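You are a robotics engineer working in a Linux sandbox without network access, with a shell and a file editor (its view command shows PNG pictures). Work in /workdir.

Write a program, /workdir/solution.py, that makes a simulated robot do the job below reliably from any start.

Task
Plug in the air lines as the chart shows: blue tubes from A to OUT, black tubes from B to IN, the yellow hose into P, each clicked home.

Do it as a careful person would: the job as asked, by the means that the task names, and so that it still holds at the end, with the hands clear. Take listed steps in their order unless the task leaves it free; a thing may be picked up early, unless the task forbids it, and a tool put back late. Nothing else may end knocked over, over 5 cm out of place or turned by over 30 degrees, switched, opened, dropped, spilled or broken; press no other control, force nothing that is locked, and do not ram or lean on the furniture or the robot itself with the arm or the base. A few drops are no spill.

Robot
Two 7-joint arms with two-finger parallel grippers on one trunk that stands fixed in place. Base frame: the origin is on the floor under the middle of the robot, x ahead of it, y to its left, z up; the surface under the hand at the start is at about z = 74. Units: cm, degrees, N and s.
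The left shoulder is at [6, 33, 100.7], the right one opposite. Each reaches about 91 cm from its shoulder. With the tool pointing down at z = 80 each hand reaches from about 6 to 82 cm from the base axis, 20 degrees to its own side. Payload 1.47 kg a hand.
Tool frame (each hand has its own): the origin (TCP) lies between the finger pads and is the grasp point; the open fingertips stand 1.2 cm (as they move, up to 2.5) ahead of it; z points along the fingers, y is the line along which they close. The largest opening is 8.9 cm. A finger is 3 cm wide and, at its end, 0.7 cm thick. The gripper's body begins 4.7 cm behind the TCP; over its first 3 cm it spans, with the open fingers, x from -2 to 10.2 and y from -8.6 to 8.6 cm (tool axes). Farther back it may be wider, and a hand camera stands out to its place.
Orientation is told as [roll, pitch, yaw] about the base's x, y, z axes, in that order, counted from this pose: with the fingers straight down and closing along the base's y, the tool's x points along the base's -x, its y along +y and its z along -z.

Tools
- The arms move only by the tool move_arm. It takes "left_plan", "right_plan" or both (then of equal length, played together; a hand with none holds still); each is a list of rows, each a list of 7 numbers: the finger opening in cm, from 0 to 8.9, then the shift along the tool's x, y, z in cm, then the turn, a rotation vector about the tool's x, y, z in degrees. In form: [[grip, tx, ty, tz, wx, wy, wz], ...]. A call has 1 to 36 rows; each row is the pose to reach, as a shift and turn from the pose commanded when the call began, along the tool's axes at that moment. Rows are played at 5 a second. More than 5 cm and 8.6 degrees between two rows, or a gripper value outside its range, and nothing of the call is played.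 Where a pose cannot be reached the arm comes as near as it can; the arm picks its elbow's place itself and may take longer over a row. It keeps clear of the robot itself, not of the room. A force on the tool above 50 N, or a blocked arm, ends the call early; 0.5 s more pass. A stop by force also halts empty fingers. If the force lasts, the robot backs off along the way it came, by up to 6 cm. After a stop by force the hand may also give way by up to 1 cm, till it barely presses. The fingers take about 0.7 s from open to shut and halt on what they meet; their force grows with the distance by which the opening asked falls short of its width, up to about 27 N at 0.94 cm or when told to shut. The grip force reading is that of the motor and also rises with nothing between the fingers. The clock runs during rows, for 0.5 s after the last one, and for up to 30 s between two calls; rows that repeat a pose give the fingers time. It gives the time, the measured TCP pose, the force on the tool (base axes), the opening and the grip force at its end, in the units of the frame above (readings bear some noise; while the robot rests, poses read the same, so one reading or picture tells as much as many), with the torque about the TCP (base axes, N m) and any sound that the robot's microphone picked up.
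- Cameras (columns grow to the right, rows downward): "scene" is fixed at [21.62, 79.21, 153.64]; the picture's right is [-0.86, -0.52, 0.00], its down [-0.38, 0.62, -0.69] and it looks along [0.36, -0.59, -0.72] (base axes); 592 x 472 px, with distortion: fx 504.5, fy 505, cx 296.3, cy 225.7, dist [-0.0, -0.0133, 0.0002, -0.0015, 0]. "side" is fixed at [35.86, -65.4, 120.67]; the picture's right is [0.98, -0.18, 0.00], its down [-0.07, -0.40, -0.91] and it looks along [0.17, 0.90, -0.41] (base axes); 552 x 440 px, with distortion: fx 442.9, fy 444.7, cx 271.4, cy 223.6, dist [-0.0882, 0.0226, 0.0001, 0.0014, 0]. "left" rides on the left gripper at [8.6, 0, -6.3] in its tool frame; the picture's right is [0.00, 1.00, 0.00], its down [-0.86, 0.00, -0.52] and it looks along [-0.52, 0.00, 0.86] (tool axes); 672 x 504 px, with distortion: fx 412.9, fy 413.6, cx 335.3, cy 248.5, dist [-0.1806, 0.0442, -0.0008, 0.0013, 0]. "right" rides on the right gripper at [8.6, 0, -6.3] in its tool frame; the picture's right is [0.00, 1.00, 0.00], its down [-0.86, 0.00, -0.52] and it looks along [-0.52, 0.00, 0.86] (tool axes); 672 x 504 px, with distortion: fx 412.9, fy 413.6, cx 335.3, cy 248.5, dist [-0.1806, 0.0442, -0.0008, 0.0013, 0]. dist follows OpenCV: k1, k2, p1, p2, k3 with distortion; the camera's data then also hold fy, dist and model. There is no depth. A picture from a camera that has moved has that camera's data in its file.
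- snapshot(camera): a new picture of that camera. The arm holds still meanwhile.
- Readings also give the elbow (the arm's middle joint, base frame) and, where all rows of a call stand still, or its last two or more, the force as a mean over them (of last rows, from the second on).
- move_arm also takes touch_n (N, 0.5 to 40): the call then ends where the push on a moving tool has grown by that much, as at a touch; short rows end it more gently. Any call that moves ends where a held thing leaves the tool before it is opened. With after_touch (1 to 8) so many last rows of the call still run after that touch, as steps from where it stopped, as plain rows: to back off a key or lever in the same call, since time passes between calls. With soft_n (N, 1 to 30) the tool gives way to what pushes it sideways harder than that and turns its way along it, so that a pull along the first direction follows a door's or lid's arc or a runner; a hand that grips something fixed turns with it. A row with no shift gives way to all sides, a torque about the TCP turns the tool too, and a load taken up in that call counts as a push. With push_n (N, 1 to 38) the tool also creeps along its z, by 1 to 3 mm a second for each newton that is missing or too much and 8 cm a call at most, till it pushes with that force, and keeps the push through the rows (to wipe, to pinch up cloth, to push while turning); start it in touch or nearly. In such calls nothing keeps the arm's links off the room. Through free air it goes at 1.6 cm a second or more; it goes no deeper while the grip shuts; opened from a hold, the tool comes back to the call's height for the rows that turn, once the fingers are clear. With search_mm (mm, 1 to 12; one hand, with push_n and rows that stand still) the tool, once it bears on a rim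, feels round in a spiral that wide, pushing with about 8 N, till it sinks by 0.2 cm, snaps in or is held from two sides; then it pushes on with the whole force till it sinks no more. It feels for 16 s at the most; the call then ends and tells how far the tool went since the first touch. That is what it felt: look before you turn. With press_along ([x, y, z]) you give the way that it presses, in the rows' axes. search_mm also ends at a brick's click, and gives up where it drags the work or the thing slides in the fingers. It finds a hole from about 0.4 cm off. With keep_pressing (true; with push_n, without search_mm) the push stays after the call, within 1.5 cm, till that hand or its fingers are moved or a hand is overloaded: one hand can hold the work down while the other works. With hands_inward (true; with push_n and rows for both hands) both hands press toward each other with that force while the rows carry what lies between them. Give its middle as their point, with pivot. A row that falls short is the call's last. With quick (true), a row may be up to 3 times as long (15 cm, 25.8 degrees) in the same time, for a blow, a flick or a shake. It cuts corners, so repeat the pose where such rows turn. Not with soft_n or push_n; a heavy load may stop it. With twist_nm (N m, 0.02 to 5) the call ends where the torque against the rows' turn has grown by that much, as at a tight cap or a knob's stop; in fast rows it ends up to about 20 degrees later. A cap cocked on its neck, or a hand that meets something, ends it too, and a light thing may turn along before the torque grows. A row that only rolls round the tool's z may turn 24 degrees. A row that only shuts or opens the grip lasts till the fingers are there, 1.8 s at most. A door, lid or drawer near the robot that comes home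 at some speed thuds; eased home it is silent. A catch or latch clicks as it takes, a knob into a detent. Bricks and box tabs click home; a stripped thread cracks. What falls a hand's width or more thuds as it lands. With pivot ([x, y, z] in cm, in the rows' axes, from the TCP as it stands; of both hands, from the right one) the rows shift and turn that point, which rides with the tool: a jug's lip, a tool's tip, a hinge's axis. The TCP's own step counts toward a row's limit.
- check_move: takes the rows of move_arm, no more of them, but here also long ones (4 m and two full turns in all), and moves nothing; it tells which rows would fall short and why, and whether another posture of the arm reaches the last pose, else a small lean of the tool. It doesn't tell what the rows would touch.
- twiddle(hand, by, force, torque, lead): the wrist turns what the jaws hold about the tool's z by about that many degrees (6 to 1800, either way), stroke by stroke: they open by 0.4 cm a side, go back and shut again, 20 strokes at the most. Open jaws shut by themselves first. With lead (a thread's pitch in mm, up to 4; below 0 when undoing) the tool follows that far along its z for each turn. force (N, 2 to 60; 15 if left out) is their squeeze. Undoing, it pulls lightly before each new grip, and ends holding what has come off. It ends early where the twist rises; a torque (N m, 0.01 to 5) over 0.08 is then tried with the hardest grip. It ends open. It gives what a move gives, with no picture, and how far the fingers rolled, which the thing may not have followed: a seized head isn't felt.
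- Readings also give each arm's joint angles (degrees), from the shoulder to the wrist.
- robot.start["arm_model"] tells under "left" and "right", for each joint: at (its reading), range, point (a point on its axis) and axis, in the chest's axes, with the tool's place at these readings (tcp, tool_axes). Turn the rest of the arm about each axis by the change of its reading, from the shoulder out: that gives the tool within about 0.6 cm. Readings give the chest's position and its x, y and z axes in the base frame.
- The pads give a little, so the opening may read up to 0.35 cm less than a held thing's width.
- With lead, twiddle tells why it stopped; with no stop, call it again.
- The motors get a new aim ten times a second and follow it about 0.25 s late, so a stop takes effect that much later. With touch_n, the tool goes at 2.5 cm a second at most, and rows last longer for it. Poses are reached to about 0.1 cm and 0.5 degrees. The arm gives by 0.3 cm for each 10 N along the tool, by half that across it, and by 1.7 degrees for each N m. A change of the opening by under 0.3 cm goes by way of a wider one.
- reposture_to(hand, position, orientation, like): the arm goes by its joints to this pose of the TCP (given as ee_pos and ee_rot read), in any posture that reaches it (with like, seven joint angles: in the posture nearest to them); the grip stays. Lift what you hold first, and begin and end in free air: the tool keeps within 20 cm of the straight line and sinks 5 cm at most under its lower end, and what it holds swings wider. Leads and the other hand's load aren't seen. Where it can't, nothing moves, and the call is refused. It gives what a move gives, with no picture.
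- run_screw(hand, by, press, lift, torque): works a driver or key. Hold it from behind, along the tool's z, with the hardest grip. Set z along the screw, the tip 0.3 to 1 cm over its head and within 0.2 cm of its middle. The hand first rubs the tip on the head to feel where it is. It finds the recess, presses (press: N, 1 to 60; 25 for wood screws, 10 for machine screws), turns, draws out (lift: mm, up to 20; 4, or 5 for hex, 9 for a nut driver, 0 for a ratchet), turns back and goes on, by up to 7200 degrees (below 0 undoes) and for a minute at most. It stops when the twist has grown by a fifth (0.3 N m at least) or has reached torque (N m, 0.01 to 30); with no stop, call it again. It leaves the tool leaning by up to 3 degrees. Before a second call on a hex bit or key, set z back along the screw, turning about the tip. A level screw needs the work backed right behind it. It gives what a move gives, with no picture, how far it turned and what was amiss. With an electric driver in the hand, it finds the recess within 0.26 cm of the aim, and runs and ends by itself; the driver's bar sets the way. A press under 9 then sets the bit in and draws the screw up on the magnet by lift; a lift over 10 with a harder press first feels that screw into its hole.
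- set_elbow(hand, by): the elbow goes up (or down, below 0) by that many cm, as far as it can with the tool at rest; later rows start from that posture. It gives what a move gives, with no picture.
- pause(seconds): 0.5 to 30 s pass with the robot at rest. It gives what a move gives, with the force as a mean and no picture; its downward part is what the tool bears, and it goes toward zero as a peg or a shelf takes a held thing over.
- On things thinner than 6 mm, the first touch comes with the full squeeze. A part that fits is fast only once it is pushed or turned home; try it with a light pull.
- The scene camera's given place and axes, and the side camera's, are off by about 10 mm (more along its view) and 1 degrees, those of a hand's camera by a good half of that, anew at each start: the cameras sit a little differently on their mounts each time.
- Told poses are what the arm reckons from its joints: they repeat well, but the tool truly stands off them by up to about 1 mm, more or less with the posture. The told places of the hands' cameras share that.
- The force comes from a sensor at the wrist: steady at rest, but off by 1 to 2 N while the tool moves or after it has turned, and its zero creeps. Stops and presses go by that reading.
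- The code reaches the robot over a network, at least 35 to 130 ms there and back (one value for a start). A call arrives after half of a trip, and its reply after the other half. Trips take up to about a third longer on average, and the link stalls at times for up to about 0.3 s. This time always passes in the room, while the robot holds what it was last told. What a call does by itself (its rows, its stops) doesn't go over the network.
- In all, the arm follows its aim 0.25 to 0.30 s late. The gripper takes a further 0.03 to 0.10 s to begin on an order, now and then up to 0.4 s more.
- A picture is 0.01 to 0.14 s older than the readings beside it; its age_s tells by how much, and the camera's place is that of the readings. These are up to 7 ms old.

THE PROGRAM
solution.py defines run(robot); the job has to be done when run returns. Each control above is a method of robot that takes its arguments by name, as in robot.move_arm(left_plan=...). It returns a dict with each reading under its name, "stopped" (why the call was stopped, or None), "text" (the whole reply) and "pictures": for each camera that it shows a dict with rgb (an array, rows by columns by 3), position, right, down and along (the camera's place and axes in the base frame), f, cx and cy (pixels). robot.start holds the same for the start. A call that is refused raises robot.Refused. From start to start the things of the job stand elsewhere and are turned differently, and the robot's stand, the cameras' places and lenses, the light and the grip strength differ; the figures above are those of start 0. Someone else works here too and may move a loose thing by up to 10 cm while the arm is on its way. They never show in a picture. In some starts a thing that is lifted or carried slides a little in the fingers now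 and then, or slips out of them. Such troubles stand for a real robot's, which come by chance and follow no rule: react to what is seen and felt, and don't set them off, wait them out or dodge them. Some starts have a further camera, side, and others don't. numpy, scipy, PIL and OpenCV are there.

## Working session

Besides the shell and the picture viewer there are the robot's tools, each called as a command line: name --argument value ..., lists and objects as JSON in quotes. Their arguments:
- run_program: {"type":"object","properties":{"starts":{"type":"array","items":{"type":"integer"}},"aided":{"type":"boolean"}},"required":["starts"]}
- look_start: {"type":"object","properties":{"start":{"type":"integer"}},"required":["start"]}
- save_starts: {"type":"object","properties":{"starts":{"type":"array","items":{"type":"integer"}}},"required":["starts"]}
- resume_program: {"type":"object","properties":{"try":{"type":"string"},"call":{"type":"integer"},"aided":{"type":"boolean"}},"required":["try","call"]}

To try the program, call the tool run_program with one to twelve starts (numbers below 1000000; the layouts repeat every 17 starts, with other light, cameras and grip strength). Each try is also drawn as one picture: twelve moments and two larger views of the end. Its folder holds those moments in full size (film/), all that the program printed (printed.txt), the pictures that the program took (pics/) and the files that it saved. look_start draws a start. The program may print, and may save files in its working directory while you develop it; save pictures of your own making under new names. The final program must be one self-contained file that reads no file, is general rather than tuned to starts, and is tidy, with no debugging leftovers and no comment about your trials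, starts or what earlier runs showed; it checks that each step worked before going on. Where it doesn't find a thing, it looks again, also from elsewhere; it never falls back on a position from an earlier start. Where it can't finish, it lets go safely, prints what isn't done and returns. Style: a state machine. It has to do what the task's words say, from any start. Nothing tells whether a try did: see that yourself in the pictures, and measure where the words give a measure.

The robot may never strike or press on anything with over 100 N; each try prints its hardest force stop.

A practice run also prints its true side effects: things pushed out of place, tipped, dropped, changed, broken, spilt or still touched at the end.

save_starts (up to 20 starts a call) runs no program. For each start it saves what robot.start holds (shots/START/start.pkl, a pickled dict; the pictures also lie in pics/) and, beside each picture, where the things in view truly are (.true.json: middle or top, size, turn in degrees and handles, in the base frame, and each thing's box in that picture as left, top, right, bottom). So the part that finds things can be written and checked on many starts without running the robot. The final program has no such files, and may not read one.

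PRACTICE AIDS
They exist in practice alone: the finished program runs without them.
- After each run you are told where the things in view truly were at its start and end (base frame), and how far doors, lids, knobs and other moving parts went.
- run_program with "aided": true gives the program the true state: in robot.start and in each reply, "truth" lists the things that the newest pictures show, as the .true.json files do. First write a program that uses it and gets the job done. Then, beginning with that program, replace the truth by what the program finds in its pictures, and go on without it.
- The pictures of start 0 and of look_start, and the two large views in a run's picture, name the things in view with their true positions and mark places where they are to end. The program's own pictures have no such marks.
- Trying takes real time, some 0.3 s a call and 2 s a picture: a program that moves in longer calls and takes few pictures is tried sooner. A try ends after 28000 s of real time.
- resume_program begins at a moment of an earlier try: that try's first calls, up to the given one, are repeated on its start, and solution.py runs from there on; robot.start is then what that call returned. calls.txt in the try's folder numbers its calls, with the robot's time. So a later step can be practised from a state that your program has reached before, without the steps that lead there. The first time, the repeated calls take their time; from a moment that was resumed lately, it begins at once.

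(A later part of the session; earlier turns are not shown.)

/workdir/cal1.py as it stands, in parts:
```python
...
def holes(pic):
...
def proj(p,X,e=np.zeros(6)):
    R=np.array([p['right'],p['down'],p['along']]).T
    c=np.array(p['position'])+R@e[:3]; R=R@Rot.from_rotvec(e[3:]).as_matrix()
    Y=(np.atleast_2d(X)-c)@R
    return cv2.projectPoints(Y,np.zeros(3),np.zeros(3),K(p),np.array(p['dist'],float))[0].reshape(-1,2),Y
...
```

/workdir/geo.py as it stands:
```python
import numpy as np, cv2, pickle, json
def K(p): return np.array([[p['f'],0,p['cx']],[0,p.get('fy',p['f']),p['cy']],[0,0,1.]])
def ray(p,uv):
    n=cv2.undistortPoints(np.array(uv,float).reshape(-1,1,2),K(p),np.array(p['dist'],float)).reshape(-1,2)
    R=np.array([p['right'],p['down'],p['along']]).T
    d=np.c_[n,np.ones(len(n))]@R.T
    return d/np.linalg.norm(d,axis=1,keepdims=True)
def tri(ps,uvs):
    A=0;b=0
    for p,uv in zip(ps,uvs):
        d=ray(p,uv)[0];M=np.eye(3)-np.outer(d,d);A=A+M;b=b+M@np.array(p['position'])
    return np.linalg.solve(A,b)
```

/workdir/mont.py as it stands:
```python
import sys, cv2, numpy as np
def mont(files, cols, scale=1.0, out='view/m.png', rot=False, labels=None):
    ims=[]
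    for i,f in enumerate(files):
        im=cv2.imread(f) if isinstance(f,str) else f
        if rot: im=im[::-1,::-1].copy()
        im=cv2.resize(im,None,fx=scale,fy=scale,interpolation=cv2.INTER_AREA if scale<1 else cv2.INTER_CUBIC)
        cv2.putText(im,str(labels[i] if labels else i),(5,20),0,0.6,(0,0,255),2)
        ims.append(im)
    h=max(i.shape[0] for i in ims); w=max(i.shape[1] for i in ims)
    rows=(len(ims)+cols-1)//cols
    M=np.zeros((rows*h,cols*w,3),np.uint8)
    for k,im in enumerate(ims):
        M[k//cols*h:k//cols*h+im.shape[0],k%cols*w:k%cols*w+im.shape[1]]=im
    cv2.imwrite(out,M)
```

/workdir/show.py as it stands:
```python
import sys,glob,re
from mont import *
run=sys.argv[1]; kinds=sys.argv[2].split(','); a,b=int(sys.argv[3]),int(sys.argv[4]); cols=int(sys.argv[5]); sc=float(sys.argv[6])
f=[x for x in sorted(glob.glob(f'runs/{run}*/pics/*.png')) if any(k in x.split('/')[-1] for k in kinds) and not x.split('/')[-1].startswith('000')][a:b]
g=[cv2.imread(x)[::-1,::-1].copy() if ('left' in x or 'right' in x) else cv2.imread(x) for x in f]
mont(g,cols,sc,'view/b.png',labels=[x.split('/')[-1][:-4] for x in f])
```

```bash
cd /workdir; cat > pr.py <<'E'
import re,sys,glob
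for l in open(glob.glob(f'runs/{sys.argv[1]}*/printed.txt')[0]):
    if 'snap ' in l and '[(' in l:
        ps=re.findall(r"\('(\w+)', (\[[^\]]*\]), ([-\d.]+), (\d+)",l)
        print('       ',l.split()[1],[' '.join(p) for p in ps if eval(sys.argv[2],{'c':p[0],'p':eval(p[1])})])
    else: print(re.sub(r'stopped in row (\d+).*',r'STOP \1',l.rstrip())[:int(sys.argv[3]) if len(sys.argv)>3 else 420])
E
python3 pr.py 006 "c=='yel' or (c=='blu' and (p[1]<0 or p[0]>55 or p[2]>80))"; python3 show.py 006 right,side 0 25 5 0.6
```

```text
    left 1.6 [34.95, 39.98, 104.95, -0.0, 0.1, -0.1] err [-0.05, -0.02, -0.05, -0.0, 0.1, -0.1] F [0.0, 0.1, -0.3] w 8.89 0.0 q [71.1, -68.1, -42.8, 127.2, -41.7, 108.3, -143.7]   []
    right 4.3 [58.72, -9.22, 82.94, 0.0, -0.2, -0.2] err [0.02, 0.08, -0.06, 0.0, -0.2, -0.2] F [-0.4, -0.1, -0.1] w 2.55 0.1 q [29.7, 28.1, -6.3, 99.2, 3.6, 53.2, -158.0]   []
        right ['blu [43.3, -9.1, 74.7] -99.0 90', 'yel [59.6, -9.3, 74.8] 0.0 90']
    right 5.5 [58.72, -9.22, 75.49, 0.0, -0.2, -0.1] err [0.02, 0.08, -0.01, 0.0, -0.2, -0.1] F [-0.4, 0.1, -0.3] w 2.58 0.0 q [30.1, 35.3, -6.6, 101.4, 5.4, 43.9, -159.2]   []
    right 7.2 [58.73, -9.27, 74.56, 0.0, -0.1, -0.1] err [0.03, 0.03, 0.56, 0.0, -0.1, -0.1] F [0.3, -0.3, -0.1] w 2.55 0.0 q [29.9, 36.2, -6.3, 101.5, 5.4, 42.7, -159.2] STOP 5
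    right 8.5 [58.73, -9.26, 74.58, 0.0, -0.1, -0.1] err [0.0, 0.01, -0.03, 0.0, 0.0, 0.0] F [-0.1, 0.2, 0.2] w 1.63 27.3 q [29.9, 36.2, -6.3, 101.5, 5.4, 42.7, -159.2]   []
        right ['blu [43.3, -9.1, 74.7] -99.0 90', 'yel [59.6, -9.2, 74.8] 0.0 90']
    right 13.8 [58.04, -41.95, 76.92, 0.0, -0.0, 0.0] err [0.04, 0.05, -0.08, 0.0, -0.0, 0.0] F [0.0, 0.6, -0.5] w 1.63 26.6 q [-47.1, 32.6, 40.2, 113.4, -29.7, 44.6, -169.5]   []
        side ['blu [43.1, -9.1, 74.7] -101.0 90', 'yel [59.0, -41.9, 77.2] 0.0 90']
    right 15.9 [58.09, -41.95, 75.39, 0.0, -0.1, -0.1] err [0.09, 0.05, 1.39, 0.0, -0.1, -0.1] F [-0.4, 0.6, 0.4] w 1.63 27.4 q [-46.0, 34.5, 38.7, 113.2, -31.4, 43.2, -168.5] STOP 7
    right 17.2 [58.02, -42.01, 75.35, 0.0, -0.1, -0.1] err [-0.07, -0.06, -0.04, 0.0, 0.0, 0.0] F [-0.1, 0.6, -0.1] w 3.04 0.2 q [-46.2, 34.4, 38.8, 113.4, -31.3, 43.1, -168.6]   []
    right 20.2 [39.82, -25.11, 105.88, 0.0, 0.2, 0.1] err [-0.18, -0.11, -0.12, 0.0, 0.2, 0.1] F [0.0, 0.0, -0.7] w 3.04 0.1 q [-115.0, 35.1, 142.5, 122.5, -20.5, 86.6, -145.9]   []
        right ['blu [43.1, -9.1, 74.7] -101.0 90', 'yel [56.3, -30.4, 75.5] -81.0 91']
        side ['blu [43.1, -9.1, 74.7] -101.0 90', 'yel [56.3, -30.4, 75.5] -81.0 91']
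    right 23.5 [43.35, -8.3, 82.97, -99.2, -0.0, 0.1] err [-0.09, -0.09, -0.03, -0.2, -0.0, 0.1] F [-0.2, -0.2, -0.4] w 2.62 0.1 q [-112.1, -6.9, 145.3, 131.2, 5.7, 43.2, -51.5]   []
        right ['blu [43.1, -9.1, 74.7] -101.0 90', 'yel [56.3, -30.4, 75.5] -81.0 91']
    right 24.7 [43.34, -8.21, 75.52, -99.0, -0.1, 0.1] err [-0.1, 0.0, 0.02, -0.0, -0.1, 0.1] F [-0.1, 0.1, 0.3] w 2.62 0.0 q [-117.0, -17.9, 151.4, 133.0, 16.0, 32.1, -59.1]   []
    right 26.4 [43.35, -8.23, 74.55, -98.9, -0.1, 0.1] err [-0.09, -0.02, 0.55, 0.1, -0.1, 0.1] F [-0.1, -0.2, 0.5] w 2.62 0.2 q [-117.4, -19.4, 152.0, 133.1, 17.7, 30.7, -60.3] STOP 6
    right 27.9 [43.35, -8.23, 74.56, -98.9, -0.1, 0.1] err [0.0, 0.0, -0.04, 0.0, 0.0, 0.0] F [0.0, 0.4, 0.0] w 1.41 27.0 q [-117.4, -19.4, 152.0, 133.1, 17.7, 30.7, -60.3]   []
        right ['blu [43.2, -9.2, 74.7] -99.0 90', 'yel [56.3, -30.4, 75.5] -81.0 91']
    right 32.8 [42.87, -10.09, 120.04, -90.1, 14.9, 0.0] err [-0.13, -0.09, 0.04, -0.1, -0.1, 0.0] F [-0.3, -0.1, -0.6] w 1.37 26.6 q [-111.1, -10.6, 144.1, 63.0, -6.9, 116.4, -59.6]   []
        side ['blu [42.9, -11.0, 120.4] -96.0 105', 'blu [43.1, -5.9, 79.5] 116.0 9', 'yel [56.3, -30.4, 75.5] -81.0 91']
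    right 36.4 [51.87, -27.1, 119.97, -0.15, 15.1, 0.19] err [-0.13, -0.1, -0.03, -0.15, 0.1, 0.19] F [0.0, 0.1, -0.8] w 1.41 27.2 q [-108.5, 19.1, 131.9, 90.9, -19.9, 87.6, -158.3]   []
        side ['blu [52.8, -27.1, 120.4] -7.0 105', 'blu [43.3, -21.9, 80.1] -160.0 10', 'yel [56.3, -30.4, 75.5] -81.0 91']
    right 42.8 [59.05, 5.12, 81.06, -0.2, 0.3, 0.2] err [0.05, -0.08, 0.06, -0.2, 0.3, 0.2] F [0.1, -0.1, -0.3] w 1.37 26.6 q [-119.7, -50.3, 142.4, 75.1, 31.3, 64.5, -160.2]   []
        side ['blu [60.0, 5.2, 81.2] -1.0 91', 'blu [39.5, -27.9, 74.7] -97.0 90', 'yel [56.3, -30.4, 75.5] -81.0 91']
    right 44.0 [60.99, 5.12, 79.82, -0.1, 0.2, 0.2] err [-0.01, -0.08, -0.04, -0.1, 0.2, 0.2] F [-0.1, 0.0, -0.4] w 1.37 27.2 q [-123.1, -54.6, 143.3, 69.0, 32.2, 66.0, -160.5]   []
        right ['blu [61.9, 5.1, 80.0] 0.0 91', 'blu [39.5, -27.7, 74.7] -100.0 90', 'yel [56.3, -30.4, 75.5] -81.0 91']
    right 48.2 [62.95, 5.17, 79.75, -0.75, -3.4, -0.8] err [1.95, -0.03, -0.11, -0.75, -3.4, -0.8] F [-1.7, -0.4, -0.1] w 1.37 26.9 q [-130.9, -63.1, 145.0, 50.9, 32.8, 77.1, -158.0] STOP 3
['left_mean force: [-0.02, -0.22, -0.03]', 'right_mean force: [-8.03, -1.19, 0.14]', "right joints allow a turn about the tool's z of: [340.0, -20.0]", 'the right tool went since the first touch: [1.01, 0.05, 0.06]', 'heard: snap', 'STOP 3
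        right ['blu [63.8, 5.2, 79.9] 0.0 88', 'blu [39.5, -26.9, 74.7] -105.0 90', 'yel [56.3, -30.4, 75.5] -81.0 91']
    right 49.5 [62.95, 5.17, 79.74, -0.66, -3.1, -0.7] err [0.3, -0.01, -0.01, 0.09, 0.3, 0.1] F [5.4, 2.8, -2.4] w 1.37 27.2 q [-130.5, -62.6, 144.8, 52.0, 32.9, 76.4, -158.3]   []
    right 50.6 [62.77, 5.16, 79.72, -0.57, -2.9, -0.6] err [0.42, -0.01, -0.03, 0.18, 0.5, 0.2] F [9.8, 3.6, -3.5] w 1.37 26.9 q [-129.7, -61.8, 144.5, 53.8, 32.9, 75.4, -158.6]   []
    right 51.6 [62.77, 5.18, 79.76, -0.84, -3.6, -0.9] err [-0.19, 0.01, 0.01, -0.09, -0.2, -0.1] F [-6.6, -2.2, 1.5] w 1.37 27.0 q [-130.8, -63.1, 144.8, 50.8, 32.9, 77.5, -157.8]   []
    right 53.8 [62.77, 5.18, 79.76, -0.84, -3.6, -0.9] err [-0.19, 0.01, 0.01, -0.09, -0.2, -0.1] F [-0.3, 0.3, -0.1] w 2.96 0.1 q [-130.7, -63.0, 144.8, 51.0, 32.9, 77.4, -157.9]   []
        right ['blu [63.7, 5.2, 79.8] 0.0 90', 'blu [39.5, -26.9, 74.7] -105.0 90', 'yel [56.3, -30.4, 75.5] -81.0 91']
    right 55.8 [54.99, 5.18, 91.74, -0.86, -3.3, -0.7] err [0.03, 0.0, -0.01, -0.11, 0.1, 0.1] F [-0.2, 0.2, 0.0] w 2.96 0.1 q [-115.3, -41.5, 137.1, 72.1, 28.4, 79.8, -156.4]   []
    right 58.3 [40.02, -15.02, 105.94, -0.0, -0.1, 0.1] err [0.02, -0.02, -0.06, -0.0, -0.1, 0.1] F [-0.2, 0.0, -0.4] w 8.85 0.0 q [-98.1, 26.7, 137.6, 116.4, -17.6, 84.2, -135.5]   []
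        right ['blu [63.7, 5.2, 79.8] 0.0 90', 'blu [39.5, -26.9, 74.7] -105.0 90', 'yel [56.3, -30.4, 75.5] -81.0 91']
        side ['blu [63.7, 5.2, 79.8] 0.0 90', 'blu [39.5, -26.9, 74.7] -105.0 90', 'yel [56.3, -30.4, 75.5] -81.0 91']
        right ['blu [63.7, 5.2, 79.8] 0.0 90', 'blu [39.5, -26.9, 74.7] -105.0 90', 'yel [56.3, -30.4, 75.5] -81.0 91']
    right 62.0 [39.75, -26.07, 82.9, -105.2, -0.2, -0.1] err [0.02, -0.04, -0.1, -0.2, -0.2, -0.1] F [-0.3, 0.0, 0.2] w 2.62 0.1 q [-127.0, 17.0, 137.4, 151.6, -16.7, 42.4, -50.6]   []
        right ['blu [63.7, 5.2, 79.8] 0.0 90', 'blu [39.5, -26.9, 74.7] -105.0 90', 'yel [56.3, -30.4, 75.5] -81.0 91']
    right 63.2 [39.74, -25.98, 75.47, -105.0, -0.1, -0.1] err [0.0, 0.05, -0.03, 0.0, -0.1, -0.1] F [-0.3, 0.1, 0.2] w 2.62 0.2 q [-116.7, -0.7, 128.6, 154.7, 1.8, 24.9, -64.7]   []
    right 64.9 [39.71, -25.97, 74.55, -105.0, -0.2, 0.0] err [-0.02, 0.06, 0.55, 0.0, -0.2, 0.0] F [-0.2, -0.5, 0.7] w 2.62 0.0 q [-116.3, -3.8, 129.5, 154.8, 7.9, 22.9, -69.1] STOP 6
    right 66.2 [39.71, -25.97, 74.56, -105.0, -0.2, 0.0] err [0.0, 0.0, -0.04, 0.0, 0.0, 0.0] F [0.2, -0.4, 0.5] w 1.44 27.3 q [-116.3, -3.7, 129.4, 154.8, 7.8, 23.0, -69.0]   []
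        right ['blu [63.7, 5.2, 79.8] 0.0 90', 'blu [39.5, -26.9, 74.7] -105.0 90', 'yel [56.3, -30.4, 75.5] -81.0 91']
    right 70.3 [57.04, -6.0, 82.96, 0.1, -0.0, -0.3] err [0.04, -0.0, -0.04, 0.1, -0.0, -0.3] F [0.2, -0.1, -0.5] w 1.44 26.5 q [-125.3, -31.7, 148.2, 99.0, 19.5, 55.0, -164.6]   []
    right 71.9 [61.0, -6.04, 79.51, 0.0, -0.0, -0.2] err [0.0, -0.04, -0.1, 0.0, -0.0, -0.2] F [-0.2, -0.3, -0.6] w 1.44 26.5 q [-130.4, -41.2, 150.0, 89.8, 23.3, 55.4, -167.6]   []
        right ['blu [63.7, 5.2, 79.8] 0.0 90', 'blu [62.0, -6.0, 79.7] 0.0 90', 'yel [56.3, -30.4, 75.5] -81.0 91']
    right 75.7 [62.92, -6.04, 79.63, -0.27, -3.1, -0.6] err [1.92, -0.04, 0.02, -0.27, -3.1, -0.6] F [-1.2, -0.8, 0.0] w 1.41 27.0 q [-134.5, -46.9, 150.6, 78.9, 24.4, 63.6, -167.9] STOP 3
['left_mean force: [0.08, -0.23, -0.1]', 'right_mean force: [-8.54, -1.3, 1.78]', "right joints allow a turn about the tool's z of: [360.0, -10.0]", 'the right tool went since the first touch: [1.03, 0.02, 0.06]', 'heard: snap', 'STOP 3
        right ['blu [63.7, 5.2, 79.8] 0.0 90', 'blu [63.8, -6.0, 79.8] 0.0 90', 'yel [56.3, -30.4, 75.5] -81.0 91']
    right 77.0 [62.93, -6.05, 79.61, -0.18, -2.6, -0.5] err [0.31, -0.01, -0.02, 0.09, 0.5, 0.1] F [4.5, 1.2, -2.5] w 1.41 26.4 q [-134.1, -46.5, 150.4, 79.8, 24.5, 62.7, -168.1]   []
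    right 78.1 [62.74, -6.06, 79.6, -0.18, -2.4, -0.5] err [0.41, -0.02, -0.03, 0.09, 0.7, 0.1] F [9.7, 2.4, -4.2] w 1.41 26.5 q [-133.7, -46.0, 150.3, 80.8, 24.5, 62.0, -168.1]   []
    right 79.1 [62.73, -6.05, 79.63, -0.26, -3.1, -0.7] err [-0.19, -0.01, 0.0, 0.01, -0.0, -0.1] F [-6.0, -1.8, 1.8] w 1.41 26.8 q [-134.1, -46.7, 150.3, 79.4, 24.5, 63.4, -167.9]   []
    right 80.9 [62.73, -6.05, 79.63, -0.26, -3.1, -0.7] err [-0.19, -0.01, 0.0, 0.01, -0.0, -0.1] F [-0.3, 0.3, -0.3] w 2.96 0.2 q [-134.1, -46.7, 150.3, 79.5, 24.5, 63.4, -167.9]   []
        right ['blu [63.7, 5.2, 79.8] 0.0 90', 'blu [63.7, -6.0, 79.8] 0.0 90', 'yel [56.3, -30.4, 75.5] -81.0 91']
    right 82.9 [54.93, -6.1, 91.56, -0.28, -2.8, -0.5] err [0.01, -0.06, -0.07, -0.01, 0.3, 0.1] F [-0.2, 0.1, 0.0] w 2.96 0.1 q [-122.1, -24.5, 144.4, 94.4, 15.7, 68.9, -161.5]   []
    right 84.8 [39.92, -15.09, 105.79, 0.1, 0.3, 0.1] err [-0.08, -0.09, -0.21, 0.1, 0.3, 0.1] F [-0.6, 0.3, -0.4] w 8.85 0.1 q [-114.1, 22.5, 149.2, 117.5, -11.5, 81.9, -141.4]   []
        right ['blu [63.7, 5.2, 79.8] 0.0 90', 'blu [63.7, -6.0, 79.8] 0.0 90', 'yel [56.3, -30.4, 75.5] -81.0 91']
        side ['blu [63.7, 5.2, 79.8] 0.0 90', 'blu [63.7, -6.0, 79.8] 0.0 90', 'yel [56.3, -30.4, 75.5] -81.0 91']
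```

View /workdir/view/b.png

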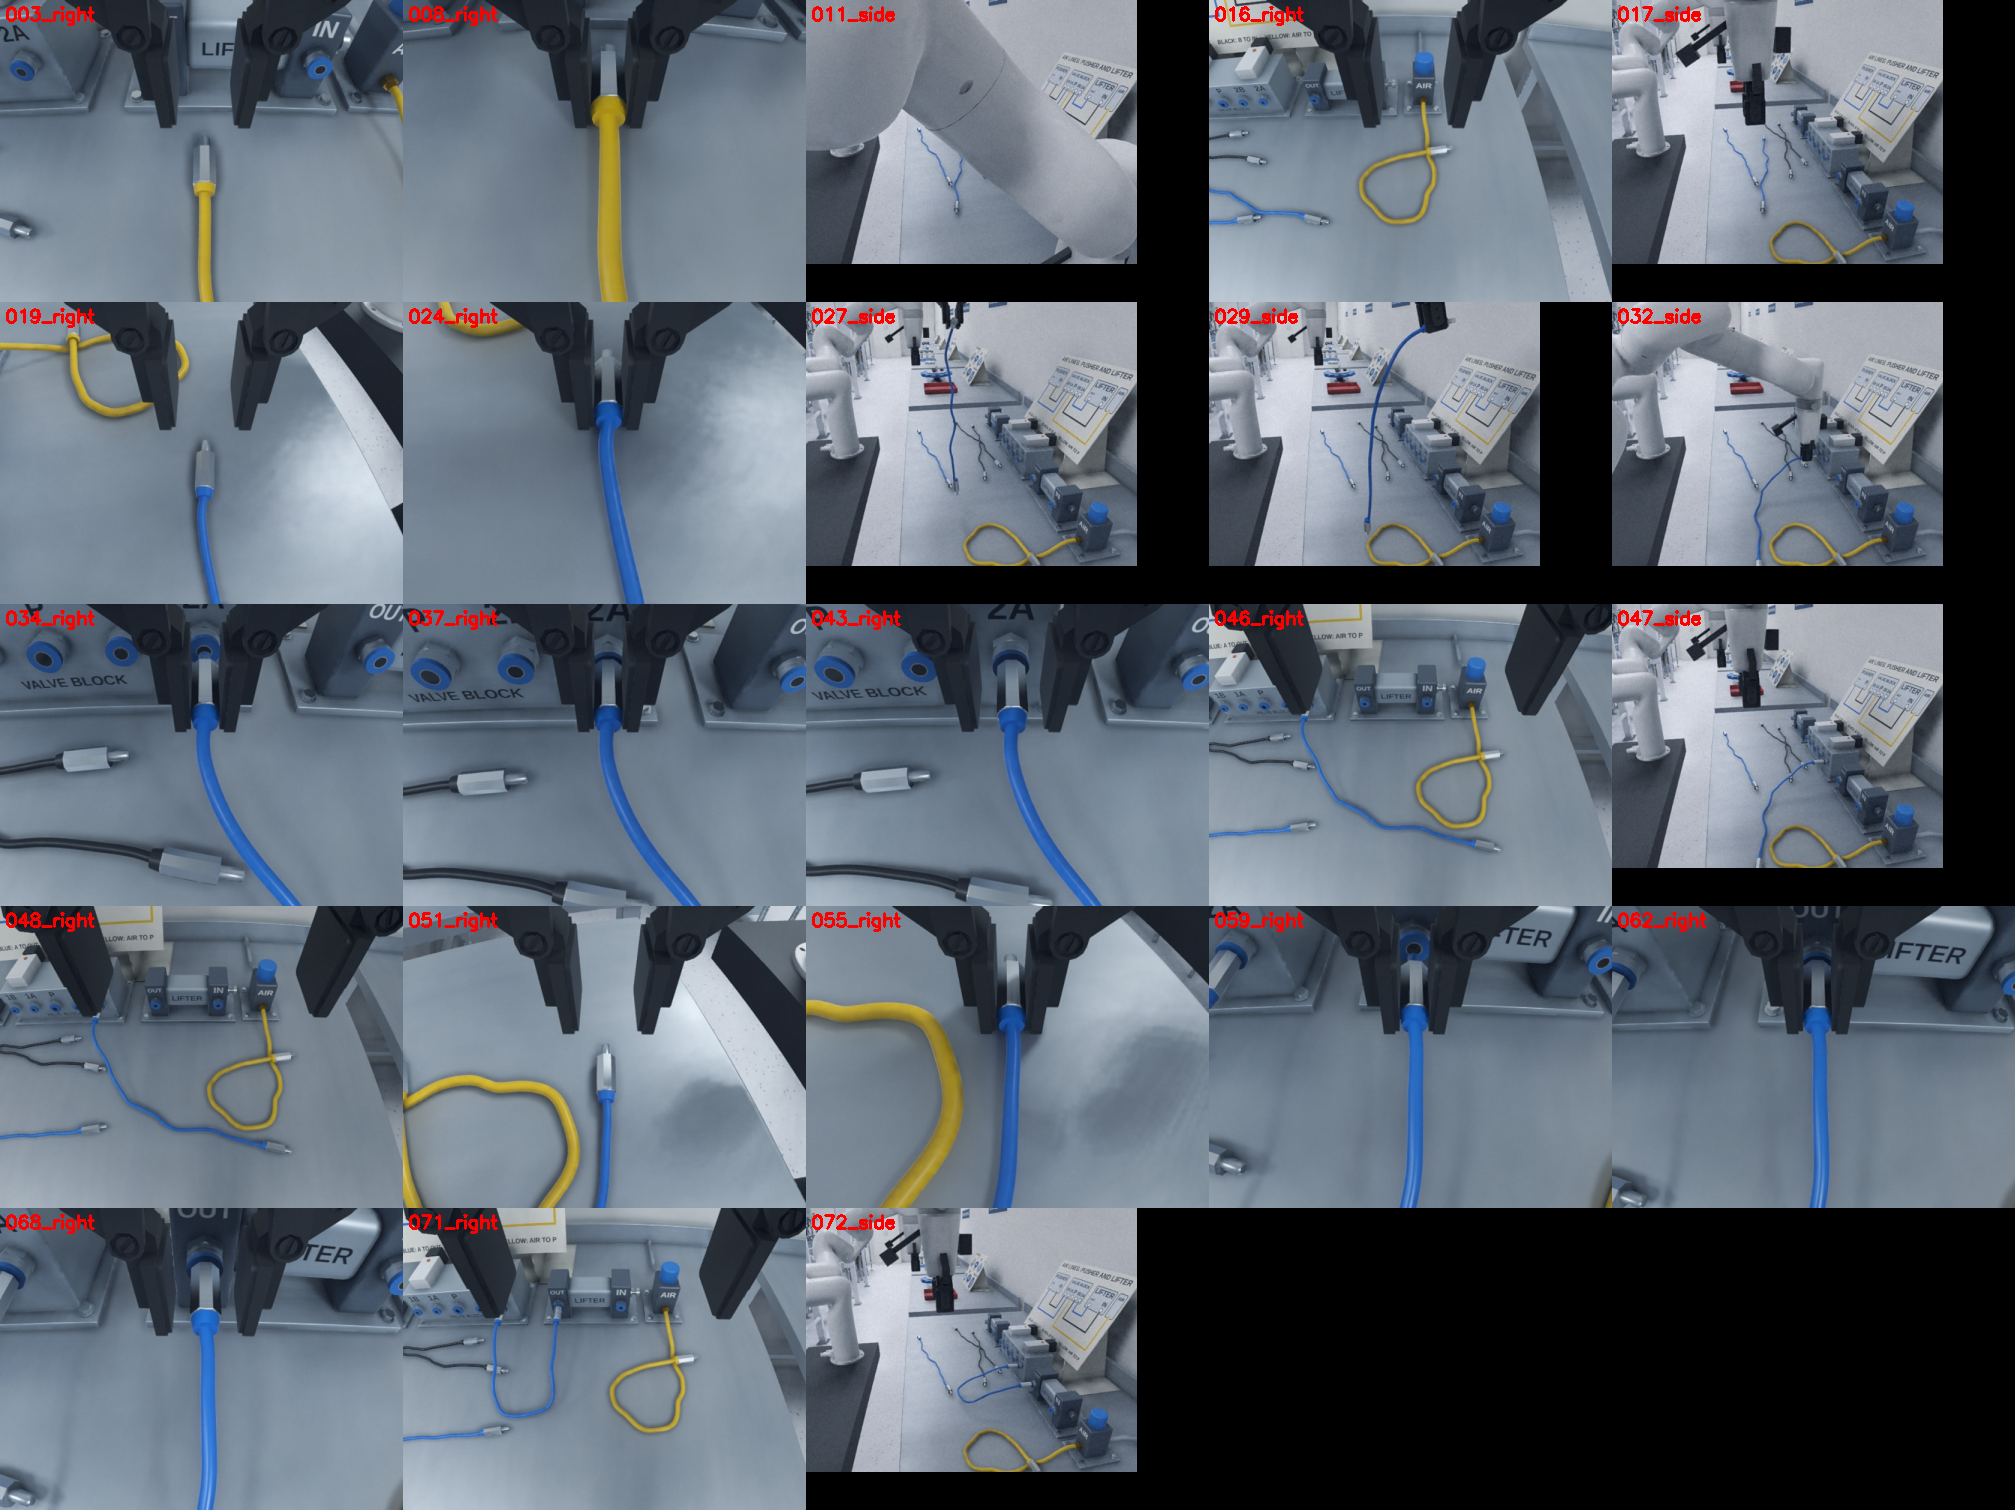

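save_starts --starts '[17,18,19,20,21,22,23,24,25,26,27,28,29,30,31,32,33,38,50,41]'

```text
shots/17: start.pkl, pics/000_scene.true.json, pics/000_right.true.json, pics/000_left.true.json, pics/000_side.true.json
shots/18: start.pkl, pics/000_scene.true.json, pics/000_right.true.json, pics/000_left.true.json, pics/000_side.true.json
shots/19: start.pkl, pics/000_scene.true.json, pics/000_right.true.json, pics/000_left.true.json, pics/000_side.true.json
shots/20: start.pkl, pics/000_scene.true.json, pics/000_right.true.json, pics/000_left.true.json, pics/000_side.true.json
shots/21: start.pkl, pics/000_scene.true.json, pics/000_right.true.json, pics/000_left.true.json, pics/000_side.true.json
shots/22: start.pkl, pics/000_scene.true.json, pics/000_right.true.json, pics/000_left.true.json, pics/000_side.true.json
shots/23: start.pkl, pics/000_scene.true.json, pics/000_right.true.json, pics/000_left.true.json, pics/000_side.true.json
shots/24: start.pkl, pics/000_scene.true.json, pics/000_right.true.json, pics/000_left.true.json, pics/000_side.true.json
shots/25: start.pkl, pics/000_scene.true.json, pics/000_right.true.json, pics/000_left.true.json, pics/000_side.true.json
shots/26: start.pkl, pics/000_scene.true.json, pics/000_right.true.json, pics/000_left.true.json, pics/000_side.true.json
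shots/27: start.pkl, pics/000_scene.true.json, pics/000_right.true.json, pics/000_left.true.json, pics/000_side.true.json
shots/28: start.pkl, pics/000_scene.true.json, pics/000_right.true.json, pics/000_left.true.json, pics/000_side.true.json
shots/29: start.pkl, pics/000_scene.true.json, pics/000_right.true.json, pics/000_left.true.json, pics/000_side.true.json
shots/30: start.pkl, pics/000_scene.true.json, pics/000_right.true.json, pics/000_left.true.json, pics/000_side.true.json
shots/31: start.pkl, pics/000_scene.true.json, pics/000_right.true.json, pics/000_left.true.json, pics/000_side.true.json
shots/32: start.pkl, pics/000_scene.true.json, pics/000_right.true.json, pics/000_left.true.json, pics/000_side.true.json
shots/33: start.pkl, pics/000_scene.true.json, pics/000_right.true.json, pics/000_left.true.json, pics/000_side.true.json
shots/38: start.pkl, pics/000_scene.true.json, pics/000_right.true.json, pics/000_left.true.json, pics/000_side.true.json
shots/50: start.pkl, pics/000_scene.true.json, pics/000_right.true.json, pics/000_left.true.json, pics/000_side.true.json
shots/41: start.pkl, pics/000_scene.true.json, pics/000_right.true.json, pics/000_left.true.json, pics/000_side.true.json
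```

```bash
cd /workdir; cat > cal2.py <<'E'
from cal1 import *
import itertools
log=pickle.load(open('runs/003_start0/log.pkl','rb'))[:18]
T=np.array([[65,y,79.8] for y in (48,36,24.8,20,15,10,5.2,-6,-18)],float)
obs=[]
for k,(c,rep) in enumerate(log):
    p=rep['pictures'][c]; H=holes(p); uv,Y=proj(p,T)
    for h in H:
        d=np.linalg.norm(uv-h[:2],axis=1); j=d.argmin()
        if d[j]<30 and abs(Y[j,0]/Y[j,2])<1.2: obs.append((k,int(c=='right'),j,h[:2],h[2]))
np.set_printoptions(precision=2,suppress=True,linewidth=200)
def fit(ks,nuis):
    O=[o for o in obs if o[0] in ks]
    def ports(x):
        c,s=np.cos(x[3]),np.sin(x[3]); d=T[:,1]-15
        return np.c_[x[0]-s*d,x[1]+c*d,np.full(9,x[2])]
    def res(x):
        P=ports(x[12:16]); out=[]
        for i,k in enumerate(ks):
            oo=[o for o in O if o[0]==k]; a=oo[0][1]; e=x[6*a:6*a+6].copy()
            if nuis: e=e+x[16+6*i:22+6*i]
            out.append(((proj(log[k][1]['pictures'][log[k][0]],P[[o[2] for o in oo]],e)[0]-[o[3] for o in oo])/(0.2 if nuis else 0.6)).ravel())
        out.append(x[:12]/np.tile([.6,.6,.6,.012,.012,.012],2))
        if nuis: out.append(x[16:]/np.tile([.04,.04,.04,.001,.001,.001],len(ks)))
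        return np.concatenate(out)
    r=least_squares(res,np.r_[np.zeros(12),65,15,79,0,np.zeros(6*len(ks) if nuis else 0)],loss='soft_l1',f_scale=2)
    print(ks,nuis,r.x[:3],np.degrees(r.x[3:6]),r.x[6:9],np.degrees(r.x[9:12]),r.x[12:15],np.degrees(r.x[15]).round(2))
for n in (0,1):
    fit(list(range(18)),n); fit([1,2,3,6,10,11,12,15],n); fit([0,4,5,7,9,13,14,16],n); fit([1,2,4,5,6,10,12,13,14,15],n); fit([2,3,6,11,12,16],n)
E
python3 cal2.py
```

```text
[0, 1, 2, 3, 4, 5, 6, 7, 8, 9, 10, 11, 12, 13, 14, 15, 16, 17] 0 [ 0.47  0.15 -0.78] [-0.91 -0.27  0.02] [0.14 0.51 0.13] [-0.41 -0.16 -0.17] [64.99 14.96 79.86] 0.07
[1, 2, 3, 6, 10, 11, 12, 15] 0 [ 0.62  0.17 -0.73] [-0.91 -0.52  0.19] [0.29 0.54 0.09] [-0.23 -0.43  0.02] [65.   14.97 79.85] -0.18
[0, 4, 5, 7, 9, 13, 14, 16] 0 [ 0.32  0.05 -0.89] [-0.68 -0.11 -0.16] [-0.11  0.32  0.15] [-0.52  0.14 -0.38] [64.85 14.9  79.74] 0.35
[1, 2, 4, 5, 6, 10, 12, 13, 14, 15] 0 [ 0.63  0.12 -0.75] [-0.99 -0.56  0.16] [0.28 0.42 0.12] [-0.52 -0.42 -0.01] [65.   14.96 79.85] -0.15
[2, 3, 6, 11, 12, 16] 0 [ 0.6   0.07 -0.64] [-0.92 -0.49  0.18] [0.08 0.52 0.18] [-0.04 -0.09 -0.06] [64.99 14.99 79.72] -0.07
[0, 1, 2, 3, 4, 5, 6, 7, 8, 9, 10, 11, 12, 13, 14, 15, 16, 17] 1 [ 0.52  0.14 -0.81] [-0.8  -0.3   0.03] [0.21 0.4  0.16] [-0.51 -0.23 -0.18] [64.96 14.99 79.82] 0.07
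[1, 2, 3, 6, 10, 11, 12, 15] 1 [ 0.56  0.14 -0.77] [-0.81 -0.36  0.1 ] [0.26 0.39 0.16] [-0.5  -0.31 -0.12] [64.98 15.   79.8 ] -0.02
[0, 4, 5, 7, 9, 13, 14, 16] 1 [ 0.42  0.02 -0.87] [-0.75 -0.16 -0.08] [0.11 0.31 0.15] [-0.52 -0.1  -0.29] [64.86 14.97 79.74] 0.23
[1, 2, 4, 5, 6, 10, 12, 13, 14, 15] 1 [ 0.54  0.17 -0.81] [-0.77 -0.34  0.11] [0.23 0.39 0.15] [-0.52 -0.29 -0.13] [64.96 14.97 79.82] -0.01
[2, 3, 6, 11, 12, 16] 1 [ 0.54  0.04 -0.67] [-0.82 -0.33  0.06] [0.21 0.28 0.27] [-0.47 -0.27 -0.16] [64.98 15.02 79.65] 0.05
```

```bash
cd /workdir; ls; ls runs shots; cat dev2.py; cat e5.py
```

```text
cal1.py
cal2.py
dev2.py
devlib.py
e1.py
e2.py
e3.py
e4.py
e5.py
geo.py
mont.py
o1.py
pics
pr.py
runs
shots
show.py
solution.py
start0
view
runs:
002_start0
003_start0
004_start0
005_start0
006_start0

shots:
0
1
10
11
12
13
14
15
16
17
18
19
2
20
21
22
23
24
25
26
27
28
29
3
30
31
32
33
38
4
41
5
50
6
7
8
9
import numpy as np, cv2, pickle, time
from scipy.spatial.transform import Rotation as Rot
R0=np.diag([-1.,1,-1])
def RPY(r,p,y): return Rot.from_euler('xyz',[r,p,y],degrees=True).as_matrix()@R0
def ORI(yaw,tilt,roll): return Rot.from_euler('ZXY',[yaw,roll,-tilt],degrees=True).as_matrix()@R0
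GP=np.array([0,0,1.95])
class H:
    def __init__(s,dev,name):
        s.d=dev; s.n=name; s.grip=8.9 if dev.last[name+'_gripper_width']>8.8 else (0 if dev.last[name+'_finger_force']>10 else dev.last[name+'_gripper_width']); s.q=np.zeros(6); s.q[3]=100 if name=='left' else -100; s.sync()
    def meas(s):
        R=RPY(*s.d.last[s.n+'_ee_rot']); p=np.array(s.d.last[s.n+'_ee_pos'])+R@GP
        y,r,t=Rot.from_matrix(R@R0).as_euler('ZXY',degrees=True); y=s.q[3]+(y-s.q[3]+180)%360-180
        return np.r_[p,y,-t,r]
    def sync(s): s.q=s.meas()
    def tcp(s,q): R=ORI(*q[3:]); return q[:3]-R@GP,R
    def rel(s,q0,q,g):
        p0,Ra=s.tcp(q0); p,R=s.tcp(q)
        return [float(x) for x in (g,*(Ra.T@(p-p0)),*Rot.from_matrix(Ra.T@R).as_rotvec(degrees=True))]
    def path(s,pts,v,w):
        out=[];a=s.q
        for b in pts:
            b=np.array(b,float); n=max(1,int(np.ceil(max(np.linalg.norm(b[:3]-a[:3])/v,np.linalg.norm(b[3:]-a[3:])/w))))
            out+=[a+(b-a)*i/n for i in range(1,n+1)]; a=b
        return out
    def check(s,pts):
        qs=s.path(pts,15,30)
        r=s.d.r.check_move(**{s.n+'_plan':[s.rel(s.q,q,s.grip) for q in qs]}); return r['text']
    def go(s,*pts,grip=None,v=3.5,w=8,hold=0,**kw):
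        if grip is not None: s.grip=grip
        qs=s.path(pts,v,w); qs+=[qs[-1]]*hold
        while qs:
            n=len(qs) if len(qs)<=36 else 36
            while np.abs(qs[n-1][3:]-s.q[3:]).sum()>170: n-=1
            rep=s.d.r.move_arm(**{s.n+'_plan':[s.rel(s.q,q,s.grip) for q in qs[:n]]},**kw); s.d.last=rep
            s.q=qs[n-1]; qs=qs[n:]; h=s.n
            print('   ',h,rep['time_s'],s.meas().round(2).tolist(),'err',(s.meas()-s.q).round(2).tolist(),'F',rep[h+'_force'],'w',rep[h+'_gripper_width'],rep[h+'_finger_force'],'q',rep[h+'_joint angles'],rep['stopped'] or '',rep.get('heard',''),[rep[k] for k in rep if 'short' in k])
            if rep['stopped']: s.sync(); break
        return rep
class Dev:
    def __init__(s,robot):
        s.r=robot; s.last=robot.start; s.log=[]; s.L=H(s,'left'); s.R=H(s,'right')
    def snap(s,*cs):
        for c in cs:
            rep=s.r.snapshot(camera=c); s.log.append((c,rep)); pickle.dump(s.log,open('log.pkl','wb'))
            if 'truth' in rep: print('      snap',c,[(t['name'][:3],t['centre'],(t['yaw']+270)%360-180,t['tilt']) for t in rep['truth'] if 'plug' in t['name']])
        return rep
    def plugs(s,c='scene'):
        rep=s.snap(c); return [(t['name'].split()[0],np.array(t['centre']),(t['yaw']+270)%360-180) for t in rep['truth'] if 'plug' in t['name']]
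    def pick(s,h,c,yaw,tilt=15):
        g=np.array(c[:2])-0.45*np.array([np.cos(np.radians(yaw)),np.sin(np.radians(yaw))])
        h.go((*g,82,yaw,tilt,0),grip=2.6); s.snap(h.n)
        h.go((*g,75.7,yaw,tilt,0))
        h.go((*g,74.2,yaw,tilt,0),v=0.25,touch_n=3)
        q=h.q.copy(); q[2]+=0.1
        h.go(q,grip=0,hold=2); s.snap(h.n); return h.meas()[2]-74.7
    def insert(s,h,y,dz,tilt=15,roll=0,X=65,**kw):
        h.go((X-4.0,y,79.8+dz,0,tilt,roll),v=1.5,hold=1); s.snap(h.n)
        h.go((X-0.8,y,79.8+dz,0,tilt,roll),v=0.3,touch_n=20)
        q=h.q.copy(); h.go(q,grip=3,hold=2); s.snap(h.n)
        h.go(q+[-1,0,4,0,0,0],q+[-8,0,12,0,0,0])
def pick(d,h,c,yaw):
    g=np.array(c[:2])-0.9*np.array([np.cos(np.radians(yaw)),np.sin(np.radians(yaw))])
    h.go((*g,83,yaw,0,0),grip=2.6); d.snap(h.n)
    h.go((*g,75.5,yaw,0,0))
    h.go((*g,74.0,yaw,0,0),v=0.25,touch_n=3)
    q=h.q.copy(); q[2]+=0.05
    h.go(q,grip=0,hold=2); d.snap(h.n); return h.meas()[2]-74.75
def insert(d,h,y,z,roll=0,X=65):
    h.go((X-4.0,y,z,0,0,roll),v=1.5,hold=1); d.snap(h.n)
    R=ORI(0,0,roll)
    rep=h.go(h.q,hold=2,push_n=22,search_mm=5,press_along=[float(x) for x in R.T@[1,0,0]])
    print([l for l in rep['text'].split('\n') if l.split(':')[0] not in d.r.start])
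    h.sync(); d.snap(h.n)
    q=h.q.copy(); h.go(q-[0.3,0,0,0,0,0],hold=2); h.go(q-[0.6,0,0,0,0,0],hold=2); h.go(q,hold=1);  h.go(q,grip=3,hold=2); d.snap(h.n)
    h.go(q+[-1,0,4,0,0,0],q+[-8,0,12,0,0,0])
def run(robot):
    d=Dev(robot); L,R=d.L,d.R
    L.go((35,40,105,0,0,0))
    dz=pick(d,R,(59.6,-9.3),0)
    R.go((57,-9.3,78,0,0,0),(54,-15,88,0,0,0),(54,-28,92,0,0,0),(56,-40,86,0,0,0),(58,-42,77,0,0,0),v=2.5); d.snap('side')
    R.go((58,-42,74,0,0,0),v=0.3,touch_n=3); R.go(R.q,grip=3,hold=2); R.go((55,-42,85,0,0,0),(40,-25,106,0,0,0),grip=3); d.snap('right','side')
    dz=pick(d,R,(43.3,-9.1),-99)
    R.go((43,-8,80,-99,0,0),(43,-4,100,-99,0,0),(43,-10,120,-90,15,0),v=2.5); d.snap('side')
    R.go((52,-27,120,0,15,0),v=2.5,hold=3); d.snap('side')
    R.go((52,-27,113,0,10,0),(52,-20,102,0,5,0),(55,-7,89,0,0,0),(59,5.2,81,0,0,0),v=2); d.snap('side')
    insert(d,R,5.2,79.8+dz+0.25)
    R.go((40,-15,106,0,0,0),grip=8.9); d.snap('right','side')
    c=[p for p in d.plugs('right') if p[0]=='blue' and p[1][1]<-10]
    dz=pick(d,R,c[0][1],c[0][2]); q=R.q
    R.go(q+[0,0,6,0,0,0],(57,-6,83,0,0,0),v=2)
    insert(d,R,-6,79.8+dz)
    R.go((40,-15,106,0,0,0),grip=8.9); d.snap('right','side')
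```

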